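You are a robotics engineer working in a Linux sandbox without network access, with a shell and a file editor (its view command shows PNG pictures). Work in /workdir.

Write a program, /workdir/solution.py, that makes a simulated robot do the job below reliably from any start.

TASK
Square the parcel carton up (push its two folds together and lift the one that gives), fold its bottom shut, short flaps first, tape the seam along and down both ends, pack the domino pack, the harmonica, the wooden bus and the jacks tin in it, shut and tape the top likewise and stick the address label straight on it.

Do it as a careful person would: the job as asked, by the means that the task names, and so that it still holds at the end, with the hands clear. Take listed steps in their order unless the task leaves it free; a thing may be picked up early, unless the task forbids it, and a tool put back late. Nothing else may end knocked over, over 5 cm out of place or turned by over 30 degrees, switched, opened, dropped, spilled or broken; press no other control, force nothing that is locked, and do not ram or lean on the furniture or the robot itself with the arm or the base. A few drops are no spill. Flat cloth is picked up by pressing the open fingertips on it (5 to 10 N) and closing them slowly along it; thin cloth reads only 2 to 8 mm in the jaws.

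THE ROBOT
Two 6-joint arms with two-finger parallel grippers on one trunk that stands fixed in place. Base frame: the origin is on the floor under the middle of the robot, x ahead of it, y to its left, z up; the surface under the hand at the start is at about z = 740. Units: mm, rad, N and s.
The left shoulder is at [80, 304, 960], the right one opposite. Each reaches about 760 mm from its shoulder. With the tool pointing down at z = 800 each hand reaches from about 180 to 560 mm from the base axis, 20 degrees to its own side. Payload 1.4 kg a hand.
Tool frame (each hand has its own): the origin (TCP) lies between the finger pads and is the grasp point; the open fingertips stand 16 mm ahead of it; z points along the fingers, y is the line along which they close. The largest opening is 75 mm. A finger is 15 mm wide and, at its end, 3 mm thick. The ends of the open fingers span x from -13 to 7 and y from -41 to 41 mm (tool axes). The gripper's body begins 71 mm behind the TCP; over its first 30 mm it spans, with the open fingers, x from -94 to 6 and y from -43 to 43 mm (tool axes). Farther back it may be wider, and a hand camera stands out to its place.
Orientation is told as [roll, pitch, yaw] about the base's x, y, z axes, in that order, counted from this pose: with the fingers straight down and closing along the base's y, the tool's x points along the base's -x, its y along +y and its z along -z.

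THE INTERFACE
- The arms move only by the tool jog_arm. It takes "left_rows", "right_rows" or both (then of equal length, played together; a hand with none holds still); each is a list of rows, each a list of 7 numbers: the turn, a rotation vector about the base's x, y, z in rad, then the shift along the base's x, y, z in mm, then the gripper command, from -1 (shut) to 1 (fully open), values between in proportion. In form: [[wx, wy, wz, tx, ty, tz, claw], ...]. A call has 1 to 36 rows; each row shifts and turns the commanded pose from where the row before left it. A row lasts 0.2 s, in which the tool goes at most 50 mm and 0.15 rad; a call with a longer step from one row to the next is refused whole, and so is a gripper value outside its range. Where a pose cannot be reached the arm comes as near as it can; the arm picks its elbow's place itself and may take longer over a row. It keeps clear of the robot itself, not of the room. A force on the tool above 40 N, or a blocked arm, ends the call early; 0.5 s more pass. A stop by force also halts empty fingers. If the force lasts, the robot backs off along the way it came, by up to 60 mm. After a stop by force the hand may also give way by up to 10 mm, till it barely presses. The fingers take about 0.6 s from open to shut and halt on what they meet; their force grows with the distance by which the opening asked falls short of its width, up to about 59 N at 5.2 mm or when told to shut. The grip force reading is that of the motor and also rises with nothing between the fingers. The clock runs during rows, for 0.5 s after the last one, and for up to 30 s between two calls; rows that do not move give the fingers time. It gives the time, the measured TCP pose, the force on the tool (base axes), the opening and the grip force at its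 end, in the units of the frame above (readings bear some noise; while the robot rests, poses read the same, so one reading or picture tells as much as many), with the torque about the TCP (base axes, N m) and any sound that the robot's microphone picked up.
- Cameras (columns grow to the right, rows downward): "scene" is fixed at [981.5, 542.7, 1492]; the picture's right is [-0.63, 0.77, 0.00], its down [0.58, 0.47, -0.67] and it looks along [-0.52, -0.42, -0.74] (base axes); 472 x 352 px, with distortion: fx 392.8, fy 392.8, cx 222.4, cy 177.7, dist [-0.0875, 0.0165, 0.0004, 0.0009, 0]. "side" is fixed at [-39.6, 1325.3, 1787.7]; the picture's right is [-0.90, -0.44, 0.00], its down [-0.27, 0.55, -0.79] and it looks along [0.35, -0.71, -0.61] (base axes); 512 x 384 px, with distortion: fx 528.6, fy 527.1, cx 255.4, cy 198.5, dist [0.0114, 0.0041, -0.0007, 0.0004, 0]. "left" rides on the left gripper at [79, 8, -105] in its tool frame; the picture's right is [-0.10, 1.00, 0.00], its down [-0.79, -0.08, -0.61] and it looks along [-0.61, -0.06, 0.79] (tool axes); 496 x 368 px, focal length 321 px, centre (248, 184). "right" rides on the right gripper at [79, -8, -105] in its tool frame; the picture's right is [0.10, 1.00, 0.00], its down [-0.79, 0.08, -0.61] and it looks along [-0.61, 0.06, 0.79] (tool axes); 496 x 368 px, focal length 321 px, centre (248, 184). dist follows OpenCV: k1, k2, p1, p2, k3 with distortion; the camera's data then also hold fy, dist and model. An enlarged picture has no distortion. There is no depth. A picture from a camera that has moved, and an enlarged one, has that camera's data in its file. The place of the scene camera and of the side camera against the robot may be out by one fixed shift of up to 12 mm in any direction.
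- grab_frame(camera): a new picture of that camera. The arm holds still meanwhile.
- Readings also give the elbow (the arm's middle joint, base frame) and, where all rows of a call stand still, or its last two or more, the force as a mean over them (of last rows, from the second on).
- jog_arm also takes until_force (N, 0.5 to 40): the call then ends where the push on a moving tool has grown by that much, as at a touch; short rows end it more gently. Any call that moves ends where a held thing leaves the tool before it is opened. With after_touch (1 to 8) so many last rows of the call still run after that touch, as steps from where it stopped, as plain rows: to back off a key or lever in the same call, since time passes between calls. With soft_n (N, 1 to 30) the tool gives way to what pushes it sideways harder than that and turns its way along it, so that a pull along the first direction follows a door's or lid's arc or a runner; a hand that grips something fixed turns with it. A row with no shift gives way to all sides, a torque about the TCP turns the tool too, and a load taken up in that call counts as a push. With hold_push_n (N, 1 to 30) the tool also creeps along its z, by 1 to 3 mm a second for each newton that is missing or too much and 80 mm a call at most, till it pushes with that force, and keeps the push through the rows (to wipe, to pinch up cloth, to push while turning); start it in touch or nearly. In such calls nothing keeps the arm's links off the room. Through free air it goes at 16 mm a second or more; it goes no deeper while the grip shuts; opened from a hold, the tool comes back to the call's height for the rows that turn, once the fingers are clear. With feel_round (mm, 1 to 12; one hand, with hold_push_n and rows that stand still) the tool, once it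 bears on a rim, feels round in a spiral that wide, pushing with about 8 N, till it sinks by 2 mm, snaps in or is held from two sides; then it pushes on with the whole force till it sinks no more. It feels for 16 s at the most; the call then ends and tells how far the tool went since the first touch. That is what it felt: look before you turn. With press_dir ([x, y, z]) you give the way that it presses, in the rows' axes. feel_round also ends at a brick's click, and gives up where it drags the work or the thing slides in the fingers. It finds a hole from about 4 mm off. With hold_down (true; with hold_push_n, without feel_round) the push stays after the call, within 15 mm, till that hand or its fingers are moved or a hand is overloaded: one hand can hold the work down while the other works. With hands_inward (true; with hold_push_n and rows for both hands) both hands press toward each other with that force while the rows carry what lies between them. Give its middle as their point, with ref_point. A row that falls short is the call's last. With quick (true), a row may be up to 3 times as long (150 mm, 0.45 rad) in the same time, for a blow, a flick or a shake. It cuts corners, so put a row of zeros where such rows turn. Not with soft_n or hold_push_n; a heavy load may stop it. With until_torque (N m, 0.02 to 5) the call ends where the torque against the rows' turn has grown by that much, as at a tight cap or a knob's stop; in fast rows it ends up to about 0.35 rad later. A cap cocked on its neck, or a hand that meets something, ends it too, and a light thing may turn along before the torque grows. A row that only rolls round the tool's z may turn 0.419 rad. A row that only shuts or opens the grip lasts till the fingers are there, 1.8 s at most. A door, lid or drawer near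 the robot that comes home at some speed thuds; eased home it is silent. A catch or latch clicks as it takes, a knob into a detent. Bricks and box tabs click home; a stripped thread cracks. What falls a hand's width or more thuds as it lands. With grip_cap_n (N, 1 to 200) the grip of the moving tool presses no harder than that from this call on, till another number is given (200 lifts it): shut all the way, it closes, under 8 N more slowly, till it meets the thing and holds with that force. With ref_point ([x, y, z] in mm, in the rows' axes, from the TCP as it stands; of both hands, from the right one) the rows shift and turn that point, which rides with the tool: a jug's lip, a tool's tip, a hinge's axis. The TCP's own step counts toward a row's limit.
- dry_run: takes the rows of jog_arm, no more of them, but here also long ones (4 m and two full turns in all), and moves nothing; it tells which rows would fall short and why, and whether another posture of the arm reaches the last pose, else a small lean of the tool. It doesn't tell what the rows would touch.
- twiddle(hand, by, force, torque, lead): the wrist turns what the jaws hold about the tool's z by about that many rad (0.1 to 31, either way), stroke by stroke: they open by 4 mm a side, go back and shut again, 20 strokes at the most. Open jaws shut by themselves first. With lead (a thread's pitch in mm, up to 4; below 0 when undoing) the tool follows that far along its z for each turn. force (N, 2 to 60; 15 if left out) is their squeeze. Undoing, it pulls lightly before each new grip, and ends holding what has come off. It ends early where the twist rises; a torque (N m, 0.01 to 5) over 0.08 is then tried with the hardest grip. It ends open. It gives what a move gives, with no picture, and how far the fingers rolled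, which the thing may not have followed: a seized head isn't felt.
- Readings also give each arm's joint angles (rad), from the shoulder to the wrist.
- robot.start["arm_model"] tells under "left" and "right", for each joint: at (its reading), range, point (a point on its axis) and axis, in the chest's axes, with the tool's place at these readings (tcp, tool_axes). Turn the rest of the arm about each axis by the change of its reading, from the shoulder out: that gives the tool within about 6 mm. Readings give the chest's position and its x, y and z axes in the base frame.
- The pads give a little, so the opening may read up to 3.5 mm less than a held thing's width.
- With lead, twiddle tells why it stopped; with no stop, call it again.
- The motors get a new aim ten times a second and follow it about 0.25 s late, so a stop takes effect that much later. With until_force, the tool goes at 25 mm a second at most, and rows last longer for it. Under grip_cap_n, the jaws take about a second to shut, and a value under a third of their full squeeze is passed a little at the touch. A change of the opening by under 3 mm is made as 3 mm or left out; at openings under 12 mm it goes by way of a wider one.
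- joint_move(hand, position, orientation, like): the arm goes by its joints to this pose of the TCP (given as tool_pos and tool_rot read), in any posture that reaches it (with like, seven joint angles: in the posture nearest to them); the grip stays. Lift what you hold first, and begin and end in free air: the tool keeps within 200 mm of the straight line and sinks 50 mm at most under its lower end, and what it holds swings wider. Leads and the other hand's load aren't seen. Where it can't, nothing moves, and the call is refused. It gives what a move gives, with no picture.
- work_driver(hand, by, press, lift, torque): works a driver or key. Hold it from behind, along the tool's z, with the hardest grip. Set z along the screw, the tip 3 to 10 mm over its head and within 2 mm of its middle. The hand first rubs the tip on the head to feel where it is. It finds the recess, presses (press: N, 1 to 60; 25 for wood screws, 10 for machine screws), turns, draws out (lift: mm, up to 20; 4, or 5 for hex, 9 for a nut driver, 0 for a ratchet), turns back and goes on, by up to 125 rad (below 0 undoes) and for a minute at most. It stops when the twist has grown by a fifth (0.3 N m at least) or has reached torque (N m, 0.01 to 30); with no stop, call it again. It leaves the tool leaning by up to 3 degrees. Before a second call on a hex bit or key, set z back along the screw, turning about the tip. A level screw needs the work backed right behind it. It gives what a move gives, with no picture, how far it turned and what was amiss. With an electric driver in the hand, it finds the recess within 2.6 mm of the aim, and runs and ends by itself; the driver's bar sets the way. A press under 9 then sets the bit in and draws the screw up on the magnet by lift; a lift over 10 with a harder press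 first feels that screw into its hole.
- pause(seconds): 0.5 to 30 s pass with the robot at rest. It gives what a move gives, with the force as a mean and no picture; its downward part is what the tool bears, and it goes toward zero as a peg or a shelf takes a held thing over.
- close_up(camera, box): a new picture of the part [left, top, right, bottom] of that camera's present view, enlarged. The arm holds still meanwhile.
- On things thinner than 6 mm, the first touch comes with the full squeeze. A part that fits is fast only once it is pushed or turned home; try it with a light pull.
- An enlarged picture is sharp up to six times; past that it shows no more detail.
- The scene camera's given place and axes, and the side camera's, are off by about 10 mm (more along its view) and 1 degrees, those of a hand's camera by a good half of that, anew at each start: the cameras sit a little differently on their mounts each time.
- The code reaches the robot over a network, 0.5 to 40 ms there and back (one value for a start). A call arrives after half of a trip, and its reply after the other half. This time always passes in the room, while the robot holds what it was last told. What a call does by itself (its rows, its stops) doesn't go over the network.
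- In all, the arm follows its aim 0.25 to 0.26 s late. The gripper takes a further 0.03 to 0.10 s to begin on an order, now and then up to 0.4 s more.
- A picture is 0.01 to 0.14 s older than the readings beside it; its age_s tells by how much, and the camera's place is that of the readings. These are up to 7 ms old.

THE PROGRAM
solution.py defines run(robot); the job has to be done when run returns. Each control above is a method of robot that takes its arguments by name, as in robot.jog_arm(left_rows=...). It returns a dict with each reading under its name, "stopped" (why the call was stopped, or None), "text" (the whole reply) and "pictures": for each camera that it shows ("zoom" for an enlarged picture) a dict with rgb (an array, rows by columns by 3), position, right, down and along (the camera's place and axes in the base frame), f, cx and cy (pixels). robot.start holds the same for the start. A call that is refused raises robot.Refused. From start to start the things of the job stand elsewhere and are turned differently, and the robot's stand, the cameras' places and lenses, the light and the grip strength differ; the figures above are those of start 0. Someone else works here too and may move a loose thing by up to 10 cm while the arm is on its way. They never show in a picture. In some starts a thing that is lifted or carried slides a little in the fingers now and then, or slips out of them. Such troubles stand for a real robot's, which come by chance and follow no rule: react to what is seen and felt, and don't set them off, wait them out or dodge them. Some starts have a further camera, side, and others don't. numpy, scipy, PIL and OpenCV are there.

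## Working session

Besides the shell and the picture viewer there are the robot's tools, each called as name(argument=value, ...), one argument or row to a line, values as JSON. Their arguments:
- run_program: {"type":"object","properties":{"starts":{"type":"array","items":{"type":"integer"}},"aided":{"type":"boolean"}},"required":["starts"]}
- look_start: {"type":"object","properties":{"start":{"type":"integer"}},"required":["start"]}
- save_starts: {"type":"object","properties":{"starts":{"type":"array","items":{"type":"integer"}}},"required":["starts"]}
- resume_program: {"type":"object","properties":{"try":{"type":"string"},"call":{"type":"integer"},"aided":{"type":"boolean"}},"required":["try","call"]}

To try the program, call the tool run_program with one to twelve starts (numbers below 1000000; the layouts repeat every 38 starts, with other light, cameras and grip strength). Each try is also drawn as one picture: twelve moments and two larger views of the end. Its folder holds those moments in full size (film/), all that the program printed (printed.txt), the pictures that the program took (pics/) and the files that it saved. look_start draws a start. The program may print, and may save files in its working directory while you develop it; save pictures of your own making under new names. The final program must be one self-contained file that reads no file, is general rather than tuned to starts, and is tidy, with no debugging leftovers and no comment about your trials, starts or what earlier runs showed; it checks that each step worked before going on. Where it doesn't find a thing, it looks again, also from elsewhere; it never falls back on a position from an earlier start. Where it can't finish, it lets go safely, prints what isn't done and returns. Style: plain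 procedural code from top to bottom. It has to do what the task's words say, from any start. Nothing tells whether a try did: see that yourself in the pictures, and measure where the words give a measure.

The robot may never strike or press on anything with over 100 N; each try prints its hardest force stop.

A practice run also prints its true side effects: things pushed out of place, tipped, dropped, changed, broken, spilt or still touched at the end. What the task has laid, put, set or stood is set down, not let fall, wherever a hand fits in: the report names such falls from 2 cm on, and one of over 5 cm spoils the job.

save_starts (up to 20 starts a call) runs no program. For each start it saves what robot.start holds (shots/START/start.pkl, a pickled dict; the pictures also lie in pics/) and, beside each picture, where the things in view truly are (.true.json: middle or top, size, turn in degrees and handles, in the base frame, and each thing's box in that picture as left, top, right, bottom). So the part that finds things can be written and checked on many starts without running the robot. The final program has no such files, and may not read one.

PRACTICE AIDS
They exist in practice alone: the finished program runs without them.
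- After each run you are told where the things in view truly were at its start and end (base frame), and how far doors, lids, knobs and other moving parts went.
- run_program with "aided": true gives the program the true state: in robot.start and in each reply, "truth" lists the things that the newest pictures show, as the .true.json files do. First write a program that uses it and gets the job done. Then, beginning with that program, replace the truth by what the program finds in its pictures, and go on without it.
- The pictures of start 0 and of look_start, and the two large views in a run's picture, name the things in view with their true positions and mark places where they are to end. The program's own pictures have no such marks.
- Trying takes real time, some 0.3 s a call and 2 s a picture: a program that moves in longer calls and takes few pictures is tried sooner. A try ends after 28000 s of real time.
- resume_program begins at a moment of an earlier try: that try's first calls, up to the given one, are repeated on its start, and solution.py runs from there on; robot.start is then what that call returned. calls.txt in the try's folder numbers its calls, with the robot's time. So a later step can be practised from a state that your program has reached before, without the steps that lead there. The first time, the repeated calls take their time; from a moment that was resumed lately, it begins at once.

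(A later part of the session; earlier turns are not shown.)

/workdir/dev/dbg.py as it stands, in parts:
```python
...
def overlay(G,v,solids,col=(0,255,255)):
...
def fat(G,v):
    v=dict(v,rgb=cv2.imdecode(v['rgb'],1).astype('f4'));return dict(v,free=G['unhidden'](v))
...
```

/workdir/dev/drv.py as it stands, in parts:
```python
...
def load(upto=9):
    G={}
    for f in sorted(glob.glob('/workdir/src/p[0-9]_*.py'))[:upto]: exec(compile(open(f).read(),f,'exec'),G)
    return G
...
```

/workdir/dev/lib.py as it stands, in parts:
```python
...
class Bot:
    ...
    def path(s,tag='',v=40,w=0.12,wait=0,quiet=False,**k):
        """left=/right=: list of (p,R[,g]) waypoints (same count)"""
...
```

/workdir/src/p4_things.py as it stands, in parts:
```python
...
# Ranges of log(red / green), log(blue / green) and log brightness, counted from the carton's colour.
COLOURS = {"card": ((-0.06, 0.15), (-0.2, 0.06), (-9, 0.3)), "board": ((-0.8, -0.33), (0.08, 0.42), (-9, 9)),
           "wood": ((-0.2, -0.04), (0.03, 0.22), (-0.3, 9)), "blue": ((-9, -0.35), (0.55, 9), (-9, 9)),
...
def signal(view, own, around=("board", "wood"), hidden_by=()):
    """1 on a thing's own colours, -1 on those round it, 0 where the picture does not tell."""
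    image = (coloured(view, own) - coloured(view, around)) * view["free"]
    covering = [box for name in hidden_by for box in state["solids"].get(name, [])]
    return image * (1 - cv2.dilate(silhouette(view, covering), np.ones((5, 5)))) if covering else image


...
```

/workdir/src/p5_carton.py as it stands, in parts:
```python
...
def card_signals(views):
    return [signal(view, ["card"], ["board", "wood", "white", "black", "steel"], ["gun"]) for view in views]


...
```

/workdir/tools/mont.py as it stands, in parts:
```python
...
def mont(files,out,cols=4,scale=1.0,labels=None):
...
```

```bash
cd /workdir; cat src/p6_tape.py src/p9_run.py; cat dev/dbg.py
```

```text
# ---------------------------------------------------------------- taping

GUN_GRASP = vec(-48, -17.5, -4), pointing(0, 0.5)       # the tool's pose in the gun's frame
GUN_IN_HAND = GUN_GRASP[1].T @ -GUN_GRASP[0], GUN_GRASP[1].T
FINGER_EDGE = vec(6, 0, 16)
ROLLER_AT_WALL = HALF_LONG + CARD / 2 + ROLLER_RADIUS
FAR_SLANT, NEAR_SLANT, TAPE_END = 0.38, 0.9, -43


def gun_grasp(x, y, yaw):
    return vec(x, y, BOARD_TOP + GUN_HALF_WIDTH) + rot(Z * yaw) @ GUN_GRASP[0], rot(Z * yaw) @ GUN_GRASP[1]


def find_gun():
    """Measure the tape gun where it lies."""
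    views = []
    for toward, distance in ((0, 330), (0.8, 400), (-0.8, 400)):
        views += look({"right": vec(*state["gun"][:2], BOARD_TOP)}, distance, toward, 1.3)
        found, quality = see_gun(views)
        report("gun", views, found, quality)
        if quality > 0.5:
            state["gun"], state["solids"]["gun"] = found, lying_gun(*found)
            return found
    raise RuntimeError("the tape gun is not to be seen")


def take_gun():
    for _ in range(3):
        grasp = gun_grasp(*find_gun())
        travel({"right": raised(grasp, 65)}, opening=55)
        move({"right": [grasp]}, 20)
        grip(["right"], 0, 5, grip_cap_n=200)
        if 17 < jaw_width("right") < 27:
            state["load"]["right"] = as_balls(state["solids"].pop("gun"), grasp)
            state["in hand"] = GUN_IN_HAND
            move({"right": [raised(grasp, 80)]}, 20)
            return
        grip(["right"], 55)
        move({"right": [raised(grasp, 80)]})
    raise RuntimeError("the tape gun cannot be taken")


def measure_gun_in_hand():
    """Where the gun sits in the fingers, from the hand's own camera."""
    view = snapshot("right")
    (p, R), (middle, turned) = view["tool"], state["in hand"]

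    def held(f):
        return rot(f[3:]) @ middle + f[:3], rot(f[3:]) @ turned

    found, quality = fit_shape([view], [signal(view, ["red", "orange"], ["board", "wood", "white", "card"])],
                               lambda f: gun_solid(p + R @ held(f)[0], R @ held(f)[1], nose=False),
                               np.zeros(6), vec(2, 0.5, 2, 0.01, 0.06, 0.01))
    state["in hand"] = held(found)
    report("held gun", [view], found, quality)


def put_gun_back():
    x, y, yaw = state["gun home"]
    middle, turned = state["in hand"]
    R = rot(Z * yaw) @ turned.T
    pose = vec(x, y, BOARD_TOP + GUN_HALF_WIDTH) - R @ middle, R
    travel({"right": raised(pose, 50)}, speed=30)
    settle({"right": raised(pose, 15)})
    move({"right": [raised(pose, -4)]}, 5, wait=1)
    grip(["right"], 55)
    state["load"]["right"], state["gun"], state["solids"]["gun"] = np.zeros((0, 4)), state["gun home"], lying_gun(x, y, yaw)
    move({"right": [raised(pose, 75)]})


def roller_pose(top, near, in_hand, ahead, height, slant):
    """The pose that has the gun's roller so far toward the seam's near end, and the roller's place in the tool's frame."""
    handle, across, at = near * np.sin(slant) + Z * np.cos(slant), cross(Z, near), in_hand[0] + in_hand[1] @ ROLLER
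    return placing(top + near * ahead + Z * height, axes(-handle, cross(handle, across), across) @ in_hand[1].T, at), at


def taping_place():
    """The place (x, y, yaw) at which the right arm has most room for both ends of the seam."""
    x, y, _ = state["board"]
    height, tool = carton_frame(*state["carton"])[0][2] + (LONG_WALL + CARD) / 2, hand_balls("right", 22)

    def room(place):
        rooms = []
        for step in ((-ROLLER_AT_WALL - 15, TAPE_END, FAR_SLANT), (ROLLER_AT_WALL, 0, NEAR_SLANT), (ROLLER_AT_WALL, TAPE_END, NEAR_SLANT)):
            q, margin = motor_joints("right", roller_pose(vec(*place[:2], height), -heading(place[2]), GUN_IN_HAND, *step)[0])
            rooms += [100 * margin, own_room("right", q, arm_balls("right", q, tool)) + 10]
        return min(rooms) - 0.05 * place[0]

    return max((vec(max(410, x - 110) + ahead, max(-110, y - 130) + aside, yaw)
                for ahead in range(0, 61, 15) for aside in (0, 15, 30) for yaw in np.arange(0.05, 0.4, 0.03)), key=room)


def tape_seam():
    """Hold the long flaps down, and lay one strip up the far end, along the seam and down the near end."""
    middle, along = carton_frame(*state["carton"])[:2]
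    near, top = -along * np.sign(along[0]), middle + Z * (LONG_WALL + CARD) / 2
    across, wall = cross(Z, near), ROLLER_AT_WALL

    def holding(ahead, aside, inward, height=0, force=0):
        R = pointing(azimuth(-near) - inward, 0.75)
        return pushing("left", placing(top + near * ahead + across * aside + Z * height, R, FINGER_EDGE), -force * Z, FINGER_EDGE)

    def rolling(ahead, height, slant, forward=0, down=0):
        pose, at = roller_pose(top, near, state["in hand"], ahead, height, slant)
        return pushing("right", pose, near * forward - Z * down, at)

    def roll(*steps, speed=6):
        move({"right": [rolling(*step) for step in steps]}, speed, 0.06, wait=1)
        report("roller", [], (top, near), 0)

    park("right")
    travel({"left": holding(72, 0, 0.6, 85)}, opening=FULL_OPENING)
    move({"left": [holding(72, 0, 0.6)]}, 15)
    move({"left": [holding(72, 0, 0.6, force=16)]}, 5, wait=2)
    expect_carton(long=SQUARE)
    take_gun()
    travel({"right": rolling(-wall - 12, 35, 0.6)}, speed=30)
    measure_gun_in_hand()
    move({"right": [rolling(-wall - 15, 0, 0.5)]}, 20)
    settle({"right": rolling(-wall - 15, TAPE_END, FAR_SLANT)})
    measure_gun_in_hand()
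    settle({"right": rolling(-wall - 10, TAPE_END, FAR_SLANT)})
    state["heard"] = ""
    roll((-wall, TAPE_END, FAR_SLANT, 6), speed=4)
    roll((-wall, -25, 0.4, 5), (-wall, -8, 0.42, 2), (-wall, 0, 0.45, 1.5))
    roll((4 - wall, 8, 0.52, 1, 1), (13 - wall, ROLLER_RADIUS, 0.6, 0, 5), (-80, ROLLER_RADIUS, 0.65, 0, 7))
    move({"left": [holding(72, 0, 0.6, 5), holding(72, 0, 0.6, 22)]}, 10)
    move({"left": [holding(60, -50, 0.9, 25), holding(30, -56, 1.2, 25), holding(-20, -56, 1.4, 25), holding(-20, -56, 1.4)]},
         20, opening=0)
    move({"left": [holding(-20, -56, 1.4, force=16)]}, 5, wait=1)
    roll((-30, ROLLER_RADIUS, 0.65, 0, 7), (50, ROLLER_RADIUS, 0.7, 0, 7), (100, ROLLER_RADIUS, 0.9, 0, 5))
    roll((wall - 13, ROLLER_RADIUS, 0.9, 1, 3), (wall - 1, 5, NEAR_SLANT, 1), (wall, -12, NEAR_SLANT, -2, 1), (wall, -30, NEAR_SLANT, -4, 1),
         (wall, TAPE_END, NEAR_SLANT, -4, 1))
    roll((wall, TAPE_END, 0.62, -4, 1))
    roll((wall, TAPE_END, 0.7), (wall + 25, -35, 0.8), (wall + 15, 50, 0.8), speed=10)
    move({"left": [raised(tool_pose("left"), 10), raised(tool_pose("left"), 50)]}, 20)
    park("left")
    put_gun_back()


# ---------------------------------------------------------------- the job

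def begin(robot):
    state.update(robot=robot, reading=robot.start, heard="", aim={}, mount={}, colour={},
                 opening={hand: FULL_OPENING for hand in HANDS}, errors={hand: np.zeros(15) for hand in HANDS},
                 load={hand: np.zeros((0, 4)) for hand in HANDS},
                 solids={"table": [(vec(500, 0, 800), np.eye(3), vec(400, 800, 70)),
                                   (vec(700, 0, 900), np.eye(3), vec(110, 500, 200))]})
    resync(*HANDS)


def furnish(board, flat, gun, label):
    """Note what stands on the table; all beyond the board's far edge and its left end is kept clear of."""
    x, y, _ = board
    state.update({"board": board, "flat": flat, "gun": gun, "gun home": gun, "label": label})
    state["solids"] = {"table": [(vec(x + 200, y, 640), np.eye(3), vec(410, 900, 100)), *board_solid(*board)],
                       "beyond": [(vec(x + 356, y, 857), rot(Y * 0.38), vec(60, 300, 190)),
                                  (vec(x, y + 660, 760), np.eye(3), vec(200, 140, 25))],
                       "carton": flat_solid(*flat), "gun": lying_gun(*gun), "label": label_solid(*label),
                       "feeder": feeder_solid(*(label[:2] + 33 * heading(label[2])[:2]), label[2])}


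def survey():
    """Calibrate on the board, and find the flat carton, the tape gun and the label."""
    views = [make_view(hand, state["reading"]["pictures"][hand]) for hand in HANDS]
    for q in SURVEY:
        travel_joints({hand: vec(*q) for hand in HANDS})
        views += [snapshot(hand) for hand in HANDS]
    views, board, flat, misfits = calibrate(views)
    views = [dict(view, free=unhidden(view)) for view in views]
    learn_colours(views, flat_solid(*flat), board_solid(*board))
    report("survey", views, (board, flat), np.median(misfits))
    state.update(board=board, solids={})
    furnish(board, flat, see_gun([view for view in views if view["hand"] == "right"])[0],
            see_label([view for view in views if view["hand"] == "left"])[0])


def place_flat():
    x, y, _ = state["board"]
    for _ in range(3):
        flat = see_flat()
        if room_to_raise(flat) > 7:
            return
        slide_flat(max((vec(max(x, 440) + ahead, y + aside, yaw) for ahead in (0, 15) for aside in (-10, 0, 10, 20)
                        for yaw in (-0.2, -0.1, 0)), key=room_to_raise))


def raise_tube():
    lift_fold()
    see_carton(shear=0.15)


def stand_tube():
    stand_up()
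    see_carton(shear=0.1)


def square_tube():
    true_up(np.radians(132), np.radians(91))
    see_carton(shear=0.08)


def shut_short_flaps():
    fold_short_flaps(148)
    see_carton(shear=0.04, short=0.12)


def turn_for_taping():
    turn_carton(taping_place())
    see_carton(shear=0.04, short=0.05)


def shut_long_flaps():
    for hand in HANDS[::-1]:
        fold_long_flap(hand)
        see_carton(shear=0.02, long=0.15)


def tape():
    tape_seam()
    see_carton(long=0.1)


def turn_up():
    turn_over()
    see_carton(short=0.1, long=0.1)


STEPS = (("look the table over", survey), ("lay the flat carton ready", place_flat), ("raise the fold", raise_tube),
         ("stand the carton up", stand_tube), ("square the carton", square_tube),
         ("fold the bottom's short flaps", shut_short_flaps), ("turn the carton for taping", turn_for_taping),
         ("fold the bottom's long flaps", shut_long_flaps), ("tape the bottom", tape), ("turn the carton over", turn_up))
"""dev run: steps with checkpoints, reports against the truth"""
import os,sys,traceback
from drv import *
import lib
class Fake: pass
def true_carton(T):
    b=Fake();b.s={'truth':list(T.values())}
    c,R,th=lib.cfit(b,(),quiet=True);return c,R,th,b.now
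def overlay(G,v,solids,col=(0,255,255)):
    im=np.ascontiguousarray(v['rgb'][...,::-1].clip(0,255).astype('u1'))
    for s in solids:
        for m,R,h in s:
            P=m+(G['CORNERS']*h)@R.T;px,d=G['project'](v,P)
            if d.min()<15: continue
            for a in range(8):
                for k in(1,2,4):
                    if not a&k: cv2.line(im,tuple((px[a]*8).astype(int)),tuple((px[a+k]*8).astype(int)),col,1,cv2.LINE_AA,3)
    return im
def slim(v): return dict({k:x for k,x in v.items() if k not in('tints','warmth','free')},rgb=cv2.imencode('.png',v['rgb'].astype('u1'))[1])
def fat(G,v):
    v=dict(v,rgb=cv2.imdecode(v['rgb'],1).astype('f4'));return dict(v,free=G['unhidden'](v))
def main(robot,stop=None,patch=None):
    G=load();S=G['state'];D=dict(n=0,T={},all={},k=0,t=time.time(),c=time.process_time());L=open('log.txt','w');os.makedirs('ck',exist_ok=True);os.makedirs('rep',exist_ok=True)
    def log(*a): print(*a,file=L,flush=True)
    def command(name,**kw):
        r=getattr(robot,name)(**kw);D['n']+=1
        if 'left_tool_pos' in r: S['reading']=r
        if name=='jog_arm':
            D['T']={};h=[l for l in r['text'].split('\n') if 'heard' in l or 'out of reach' in l]
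            log('  [%d] %s'%(D['n'],''.join(k[0] for k in kw if 'rows' in k)),*['%s %s F%s w%.1f'%(k[0],G['tip_place'](k).round(),np.round(r[k+'_force']),r[k+'_grip_width']) for k in G['HANDS'] if k+'_rows' in kw],r['stopped'] or '',*[x[:150] for x in h])
        else:
            D['T'].update({t['name']:t for t in r.get('truth') or []});D['all'].update(D['T'])
        return r
    def report(tag,views,found,q):
        D['k']+=1;T=D['T'];o=''
        pickle.dump(dict(tag=tag,views=[slim(v) for v in views],found=found,q=q,T=T,all=D['all'],state={k:v for k,v in S.items() if k not in('robot','reading')}),open('rep/%03d_%s.pkl'%(D['n'],tag.replace(' ','_')),'wb'))
        try: o=compare(G,tag,found,T,D['all'])
        except Exception as e: o='no truth '+repr(e)[:40] if T else str(np.round(found,2))
        log('[%d] %s q%.2f %s'%(D['n'],tag,q,o))
    G.update(command=command,report=report,log=log,D=D);first=0
    if robot.start['time_s']>1:
        key=lambda r:np.r_[r['left_tool_pos'],r['right_tool_pos'],r['time_s']*.02,r['left_grip_width'],r['right_grip_width']]
        best=min((np.abs(pickle.load(open(f,'rb'))-key(robot.start)).sum(),-os.path.getmtime(f),f) for f in glob.glob('/workdir/runs/*/ck/*.key'))
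        st,first,d=pickle.load(open(best[2][:-3]+'pkl','rb'));S.update(st,robot=robot,reading=robot.start);D.update(n=d['n'],all=d['all']);log('resumed',best[2],'%.1f'%best[0])
        names=[s[0] for s in G['STEPS']];first=names.index(first)
    else: G['begin'](robot)
    if patch: patch(G)
    for name,step in G['STEPS'][first:]:
        r=S['reading'];f='ck/%03d'%D['n']
        pickle.dump(({k:v for k,v in S.items() if k not in('robot','reading')},name,D),open(f+'.pkl','wb'))
        pickle.dump(np.r_[r['left_tool_pos'],r['right_tool_pos'],r['time_s']*.02,r['left_grip_width'],r['right_grip_width']],open(f+'.key','wb'))
        log('=== [%d] %s  t=%.0f real=%.0f cpu=%.0f'%(D['n'],name,r['time_s'],time.time()-D['t'],time.process_time()-D['c']))
        if stop and stop in name: print('stopped before',name);break
        try: step()
        except Exception as e:
            log(traceback.format_exc()[-900:]);print('FAILED',name,repr(e)[:150]);break
    else: log('=== [%d] end t=%.0f real=%.0f cpu=%.0f'%(D['n'],S['reading']['time_s'],time.time()-D['t'],time.process_time()-D['c']))
def compare(G,tag,found,T,ALL):
    S=G['state'];deg=np.degrees;wrap=G['wrap']
    if tag=='survey': return 'board %s flat %s'%(found[0],found[1])
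    g=gauge(G,ALL,S['board']);P=lambda c:g(dict(centre=c,yaw=0))[0];dy=g(dict(centre=[0,0,0],yaw=0))[1]
    if tag=='flat':
        c,y=g(T['parcel carton']);y+=np.pi/2;c=c-G['rot'](G['Z']*y)@G['Y']*75
        return 'at %s %.1f err %s %.1f'%(found[:2],deg(found[2]),found[:2]-c[:2],deg(found[2]-y))
    if tag=='carton':
        c,R,th,now=true_carton(T);c=P(c);st=S['carton'][0];m=G['carton_frame'](st,found)[0];y=np.arctan2(R[1,0],R[0,0])+dy
        end='top' if st=='on bottom' else 'bottom'
        return '%s %s %.1f sh %.1f fl %s | err %s %.1f wz %.2f TRUE sh %.1f fl %s'%(st,found[:2],deg(found[2]),deg(found[3]),deg(found[4:]).round(),m-c,deg(wrap(found[2]-y,np.pi)),R[2,2],deg(th or 0),[round(now.get(n+' '+end+' flap',-99)) for n in('left','right','back','front')])
    name={'gun':'red tape gun','label':'address label'}.get(tag,tag)
    if name in T:
        c,y=g(T[name]);return 'at %s %.1f err %s %.1f tilt %d'%(found[:2],deg(found[2]),found[:2]-c[:2],deg(wrap(found[2]-y-(tag=='label')*np.pi/2,np.pi)),T[name]['tilt'])
    if tag=='held gun':
        t=T['red tape gun'];p,R=G['tool_pose']('right');m,Q=S['in hand'];c=P(t['centre']);h=P(t['handles'][0])
        return '%s %s err centre %s handle %s tilt %.1f'%(found[:3],deg(found[3:]),p+R@m-c,p+R@(m+Q@lib.A(-93.5,-17.3,0))-h,deg(np.arccos((R@Q)[2,2]))-t['tilt'])
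    if tag=='roller':
        top,near=found;p,R=G['tool_pose']('right');m,Q=S['in hand'];d=p+R@(m+Q@G['ROLLER'])-top;Rg=R@Q
        return 'along %.1f side %.1f up %.1f psi %.2f roll %.2f yaw %.2f'%(d@near,d@np.cross(G['Z'],near),d[2],np.arctan2(-Rg[:,0]@near,-Rg[2,0]),Rg[2,2],Rg[:,2]@near)
    return str(np.round(found,2))
```

```bash
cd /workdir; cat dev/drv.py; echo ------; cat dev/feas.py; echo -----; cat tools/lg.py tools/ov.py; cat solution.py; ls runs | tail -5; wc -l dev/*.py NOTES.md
```

```text
"""dev driver: loads the parts into one namespace G and records pictures with truth"""
import glob,pickle,cv2,numpy as np,time
np.set_printoptions(precision=1,suppress=True,linewidth=200)
def load(upto=9):
    G={}
    for f in sorted(glob.glob('/workdir/src/p[0-9]_*.py'))[:upto]: exec(compile(open(f).read(),f,'exec'),G)
    return G
def pack(k): return dict(k,rgb=cv2.imencode('.png',k['rgb'])[1])
def unpack(k): return dict(k,rgb=cv2.imdecode(k['rgb'],1))
def survey(G,f,n=99):
    """views of a run-084 style recording"""
    V=pickle.load(open(f,'rb'));S=G['state'];H=G['HANDS'];T={};views=[]
    S.update(mount={},errors={h:np.zeros(15) for h in H},opening={h:75 for h in H},load={h:np.zeros((0,4)) for h in H})
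    from lib import rpy_of
    for i in range(0,min(len(V),n),2):
        S['reading']={h+k:val for h,_,(p,R),_,_ in V[i:i+2] for k,val in(('_tool_pos',p),('_tool_rot',rpy_of(R)),('_grip_width',74.9))}
        for h,k,_,_,t in V[i:i+2]:
            views.append(G['make_view'](h,unpack(k)));T.update({a['name']:a for a in t or []})
    return (views[:18]+views[20:] if len(views)==22 else views),T

def calibrated(G,s):
    import os
    f=f'/workdir/dev/cache_{s}.pkl';V,T=survey(G,f'/workdir/runs/084_start{s}/survey.pkl')
    if not os.path.exists(f):
        V,B,F,r=G['calibrate'](V);pickle.dump((G['state']['errors'],B,F),open(f,'wb'))
    E,B,F=pickle.load(open(f,'rb'));G['state']['errors']=E
    V=[G['place_camera'](v,E[v['hand']]) for v in V]
    return [dict(v,free=G['unhidden'](v)) for v in V],T,B,F
def gauge(G,T,B):
    """true (centre,yaw deg) -> my frame"""
    b=T['packing board'];d=B[2]-np.radians(b['yaw']+90);d=np.clip(d,-.004,.004);Q=G['rot'](G['Z']*d);o=np.array(b['centre'],float)
    return lambda t:(np.r_[B[:2],o[2]]+Q@(np.array(t['centre'])-o),np.radians(t['yaw'])+d)
S84=(0,1,7,9,14,15,19,24,33,35,36,37)
------
"""offline: run the steps with a perfect robot on the true layouts; report reach and clearance"""
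import sys;sys.path.insert(0,'/workdir/dev')
from drv import *;import lib,traceback
def setup(s):
    G=load();S=G['state'];T=lib.alltruth(s);H=G['HANDS'];vec=G['vec']
    r0=pickle.load(open(f'/workdir/shots/{s}/start.pkl','rb'));r0={k:v for k,v in r0.items() if k!='pictures'}
    class Rb: start=r0;Refused=KeyError
    G['begin'](Rb);E,B,F=pickle.load(open('/workdir/dev/cache_0.pkl','rb'))
    for h in H:
        k=pickle.load(open(f'/workdir/shots/0/start.pkl','rb'))['pictures'][h];r=pickle.load(open(f'/workdir/shots/0/start.pkl','rb'))
        p,R=vec(*r[h+'_tool_pos']),lib.Rrpy(r[h+'_tool_rot']);S['mount'][h]=R.T@(k['position']-p),R.T@G['axes'](k['right'],k['down'],k['along'])
    b=T['packing board'];c=T['parcel carton'];yaw=np.radians(c['yaw']+90);cc=vec(*c['centre'])-G['rot'](G['Z']*yaw)@G['Y']*75
    B=vec(*b['centre'][:2],np.radians(b['yaw']+90));xy=lambda n,d=0:vec(*T[n]['centre'][:2],np.radians(T[n]['yaw']+d))
    lab=xy('address label',90) if 'address label' in T else vec(B[0]+68,B[1]+310,0)
    G['furnish'](B,vec(*cc[:2],yaw),xy('red tape gun'),lab)
    S['items']={}
    for n in G['ITEMS']:
        if n in T and (n!='harmonica' or 'set_aside' in G): S['items'][n]=xy(n);S['solids'][n]=G['item_solid'](n,*xy(n))
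    W={};S['reading']=dict(r0,text='',stopped=None)
    def note(k,v,what):
        if v<W.get(k,(1e9,))[0]: W[k]=(v,what)
    def command(name,**kw):
        r=S['reading']
        if name!='jog_arm': return r
        P={h:G['read_pose'](h) for h in H};n=len(next(v for k,v in kw.items() if 'rows' in k))
        for i in range(n):
            for h in H:
                if h+'_rows' in kw:
                    w=np.array(kw[h+'_rows'][i]);P[h]=P[h][0]+w[3:6],G['rot'](w[:3])@P[h][1];S['opening'][h]=o=(w[6]+1)*37.5
                    assert np.linalg.norm(w[:3])<=.15 and np.linalg.norm(w[3:6])<=50
                    r[h+'_grip_width']=o if o>0 else S.get('width',3)
            if i%2==0 or i==n-1:
                Q={h:G['joints_for'](h,*P[h]) for h in H};Bl={h:G['arm_balls'](h,Q[h][0],G['tool_balls'](h)) for h in H}
                note('gap',G['balls_gap'](*Bl.values()),'')
                for h in H:
                    if h+'_rows' not in kw: continue
                    note('ik',Q[h][1]*100,h[0]+str(int(np.minimum(Q[h][0]-G['JOINT_LOW'],G['JOINT_HIGH']-Q[h][0]).argmin())))
                    note('trunk',G['own_room'](h,Q[h][0],Bl[h]),h[0])
                    for k,sol in S['solids'].items():
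                        if k not in('carton','table',S.get('touch')): note('room',(G['distances'](Bl[h][4:,:3],G['stack'](sol))-Bl[h][4:,3]).min(),h[0]+':'+k[:5])
        for h in H: r[h+'_tool_pos']=P[h][0];r[h+'_tool_rot']=lib.rpy_of(P[h][1])
        W['rows']=(W.get('rows',(0,))[0]+n,'');return r
    def see_carton(**k):
        m=G['carton_frame'](*S['carton'])[0];G['look']({h:m+G['Z']*15 for h in H},400,1.2);return S['carton'][1]
    def see_flat():
        G['look']({h:vec(*S['flat'][:2],749)+G['Y']*60*G['SIDE'][h] for h in H},360,1.0,1.2);return S['flat']
    def find_gun():
        G['look']({'right':vec(*S['gun'][:2],749)},330,0,1.3);S['width']=22;S['touch']='gun';return S['gun']
    G.update(command=command,report=lambda *a:0,snapshot=lambda h:None,see_carton=see_carton,see_flat=see_flat,find_gun=find_gun,measure_gun_in_hand=lambda:0)
    return G,S,W,T
def go(s,patch=None,last=99):
    G,S,W,T=setup(s);o=f"{s} {S['board'][:2].round()}";t=time.time()
    if patch: patch(G)
    for name,step in G['STEPS'][1:last]:
        W.clear();S['width']=3;S['touch']=None
        try: step()
        except RuntimeError as e: o+=f'\n   FAIL {name}: {e} @{traceback.extract_tb(e.__traceback__)[2].name}';break
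        bad=[f'{k} {v:.0f}{w}' for k,(v,w) in W.items() if v<dict(ik=3,gap=20,trunk=0,room=5,rows=0)[k]]
        if step.__name__=='turn_for_taping': o+=str(S['carton'][1][:3]*[1,1,100])
        if step.__name__=='place_flat' and W['rows'][0]>40: o+=' slid%s %.0f'%((S['flat']-S['board']*[1,1,0])*[1,1,100],G['room_to_raise'](S['flat']))
        if bad: o+=f' | {step.__name__}: '+' '.join(bad)
    return o+' %.0fs'%(time.time()-t)
if __name__=='__main__':
    from multiprocessing import Pool
    for o in Pool(2).imap(go,[int(a) for a in sys.argv[1:]] or range(38)): print(o,flush=True)
-----
"""python tools/lg.py RUN [starts,] [v|from-to]: logs"""
import sys,glob,re
run=sys.argv[1];st=sys.argv[2].split(',') if len(sys.argv)>2 and sys.argv[2]!='all' else None;v=sys.argv[3] if len(sys.argv)>3 else None
for f in sorted(glob.glob(f'/workdir/runs/{run}_*/log.txt'),key=lambda f:int(re.search(r'start(\d+)',f)[1])):
    s=re.search(r'start(\d+)',f)[1]
    if st and s not in st: continue
    print('#####',s);n=0
    for l in open(f):
        m=re.search(r'\[(\d+)\]',l[:12]);n=int(m[1]) if m else n
        if v and '-' in v:
            a,b=map(int,v.split('-'))
            if a<=n<=b: print(l.rstrip())
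        elif v=='v' or (v and v!='v' and re.search(v,l)) or (not v and not l.startswith('  [')): print(l.rstrip())
"""python tools/ov.py cols scale RUN_START:CALL[:i,j] ... : views of reports with the found solid"""
import sys;sys.path.insert(0,'/workdir/dev');sys.path.insert(0,'/workdir/tools')
from dbg import *;from mont import mont
G=load();ims=[];lab=[]
for a in sys.argv[3:]:
    a=a.split(':');r,s=a[0].split('_')
    for f in sorted(glob.glob(f'/workdir/runs/{r}_start{s}/rep/{int(a[1]):03d}_*.pkl')):
        R=pickle.load(open(f,'rb'));S=R['state'];G['state'].update(S);t=R['tag'];fd=R['found']
        for i,v in enumerate(R['views']):
            if len(a)>2 and str(i) not in a[2].split(','): continue
            v=fat(G,v);p,Q=v['tool']
            sol={'carton':lambda:G['carton_solid'](S['carton'][0],fd),'flat':lambda:G['flat_solid'](*fd),'gun':lambda:G['lying_gun'](*fd),'label':lambda:G['label_solid'](*fd),
                 'held gun':lambda:G['gun_solid'](p+Q@S['in hand'][0],Q@S['in hand'][1])}.get(t,lambda:G['item_solid'](t,*fd) if t in G['ITEMS'] else fd if isinstance(fd,list) else [])()
            ims.append(overlay(G,v,[sol] if not os.environ.get('RAW') else []));lab.append(f'{s}:{a[1]} {v["hand"]} {t} {R["q"]:.2f}')
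mont(ims,'/workdir/v/a.png',int(sys.argv[1]),float(sys.argv[2]),lab)
import sys;sys.path.insert(0,'/workdir/dev')
import dbg
def run(robot): dbg.main(robot)
084_start9
085_start14
086_start14
087_start21
087_start30
   45 dev/boxpnp.py
   78 dev/dbg.py
   57 dev/design.py
   33 dev/drv.py
   65 dev/feas.py
  363 dev/lib.py
   29 dev/mock.py
   28 dev/pack_study.py
  394 dev/st1.py
   24 dev/study_col.py
   34 dev/study_glob.py
   22 dev/study_joint.py
   19 dev/study_lib.py
   28 dev/study_pose.py
   12 dev/t_cal.py
   22 dev/t_cal2.py
   44 dev/t_cal3.py
   38 dev/t_col.py
   15 dev/t_core.py
   14 dev/t_find.py
   75 dev/vis.py
   65 NOTES.md
 1504 total
```

```bash
cd /workdir; python3 tools/lg.py 087 30 v | tail -40
```

```text
  [39] l l [322. 100. 759.] F[-1. -1. -2.] w0.0
  [40] l l [341. 103. 754.] F[-2.  1.  4.] w0.0
  [41] l l [339. 103. 751.] F[-3. -1. 18.] w0.0
  [42] r r [ 365. -112.  775.] F[ -9. -13.  21.] w74.7
  [43] r r [362. 102. 890.] F[-2. -3. -0.] w75.1
  [45] r r [362. -14. 907.] F[1. 0. 0.] w75.1
  [46] r r [365. -64. 918.] F[ 2.  1. -1.] w75.1
  [47] l l [319. 105. 810.] F[ 1.  1. -2.] w0.0
  [48] l l [ 340.   75. 1205.] F[ 1. -0. -2.] w75.1
  [49] l l [ 384.  191. 1127.] F[ 0. -0.  1.] w75.1
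  [50] l l [ 376.  201. 1042.] F[-2. -0. -2.] w75.1
  [51] r r [ 366.  -50. 1039.] F[-0. -0. -1.] w75.1
[53] carton q0.91 lying [457.5 101.6] 91.0 sh 81.5 fl [ 1.  1.  0. -1.] | err [ 1.8  2.9 -0.1] 0.8 wz 0.00 TRUE sh 81.8 fl [0, 2, 0, -99]
=== [53] stand the carton up  t=143 real=162 cpu=12
  [54] l l [ 342.  388. 1045.] F[-1. -1. -0.] w75.1
  [55] r r [334.  37. 937.] F[1. 0. 0.] w55.9
  [56] r r [322.  49. 952.] F[-0. -0.  0.] w55.9
  [57] r r [374.  89. 905.] F[-1. -2.  1.] w55.9
  [58] r r [367.  89. 989.] F[ 1.  0. -2.] w3.0
  [59] r r [492. -28. 962.] F[-3. -1. -1.] w3.0
  [60] r r [492. -29. 962.] F[-1.  0. -1.] w44.8
  [61] r r [ 485.  -64. 1002.] F[-0. -0. -2.] w44.8
  [62] lr l [ 338.  114. 1087.] F[ 1. -1.  1.] w75.1 r [ 336. -125. 1096.] F[ 1. -0.  1.] w74.7
  [63] lr l [ 338.  114. 1087.] F[ 0. -0.  2.] w75.1 r [ 336. -125. 1096.] F[1. 1. 1.] w74.7
[65] carton q0.34 on flaps [422.9   0.1] 75.8 sh 78.4 fl [ 2.  2. -3. -0.] | err [4.6 1.7 0.2] 0.3 wz -1.00 TRUE sh 78.6 fl [0, 1, -4, 0]
  [66] lr l [ 276.   69. 1070.] F[ 0. -0.  1.] w75.1 r [ 289. -146. 1162.] F[ 2. -1. -1.] w74.7
[68] carton q0.29 on flaps [422.9  -1. ] 75.7 sh 79.3 fl [ 1.  1. -3.  0.] | err [4.5 0.6 0.1] 0.3 wz -1.00 TRUE sh 78.6 fl [0, 1, -4, 0]
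  [69] lr l [ 353.  121. 1090.] F[-0.  1. -1.] w75.1 r [ 354. -126. 1104.] F[-1. -1. -1.] w74.7
[71] carton q0.30 on flaps [423.3  -1.1] 75.4 sh 79.5 fl [ 1.  0. -3.  1.] | err [4.9 0.5 0.2] -0.0 wz -1.00 TRUE sh 78.6 fl [0, 1, -4, 0]
Traceback (most recent call last):
  File "/workdir/dev/dbg.py", line 54, in main
    try: step()
         ~~~~^^
  File "/workdir/src/p9_run.py", line 57, in stand_tube
    see_carton(shear=0.1)
    ~~~~~~~~~~^^^^^^^^^^^
  File "/workdir/src/p5_carton.py", line 74, in see_carton
    raise RuntimeError("the carton is not where or how it should be")
RuntimeError: the carton is not where or how it should be
```

```bash
cd /workdir; RAW=1 python3 tools/ov.py 3 0.66 087_30:71 && echo ok
```

```text
ok
```

View /workdir/v/a.png

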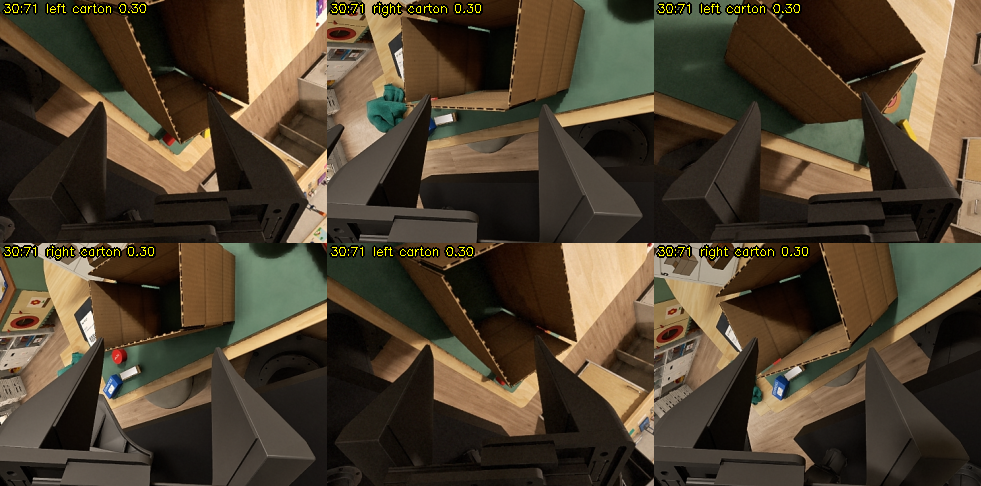

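```bash
cd /workdir; export OMP_NUM_THREADS=1
python3 - <<'E'
import re
f='src/p4_things.py';s=open(f).read()
s=s.replace('''COLOURS = {"card": ((-0.06, 0.15), (-0.2, 0.06), (-9, 0.3)), "board"''','''COLOURS = {"card": ((-0.06, 0.15), (-0.2, 0.06), (-9, 0.3)), "shaded card": ((-0.04, 0.6), (-0.7, 0.06), (-9, -0.45)),
           "board"''')
open(f,'w').write(s)
f='src/p5_carton.py';s=open(f).read()
s=s.replace('''signal(view, ["card"], ["board"''','''signal(view, ["card", "shaded card"], ["board"''')
open(f,'w').write(s)
E
cat > dev/t_sig.py <<'E'
import sys;sys.path.insert(0,'/workdir/dev');sys.path.insert(0,'/workdir/tools')
from dbg import *;from mont import mont
G=load();ims=[]
R=pickle.load(open(sys.argv[1],'rb'));G['state'].update(R['state'])
V=[fat(G,v) for v in R['views']];sg=G['card_signals'](V)
sol=G['carton_solid'](R['state']['carton'][0],R['found'])
for v,s in zip(V,sg):
    im=np.dstack([s*120+128]*3).astype('f4');ims.append(overlay(G,dict(v,rgb=im),[sol]))
    m=G['silhouette'](v,sol)>0;print((s[m].sum()/v['free'][m].sum()).round(2))
mont(ims,'/workdir/v/a.png',3,.66,['']*len(ims))
E
timeout 100 python3 dev/t_sig.py runs/087_start30/rep/071_carton.pkl
```

```text
0.74
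0.84
0.84
0.89
0.72
0.81
```

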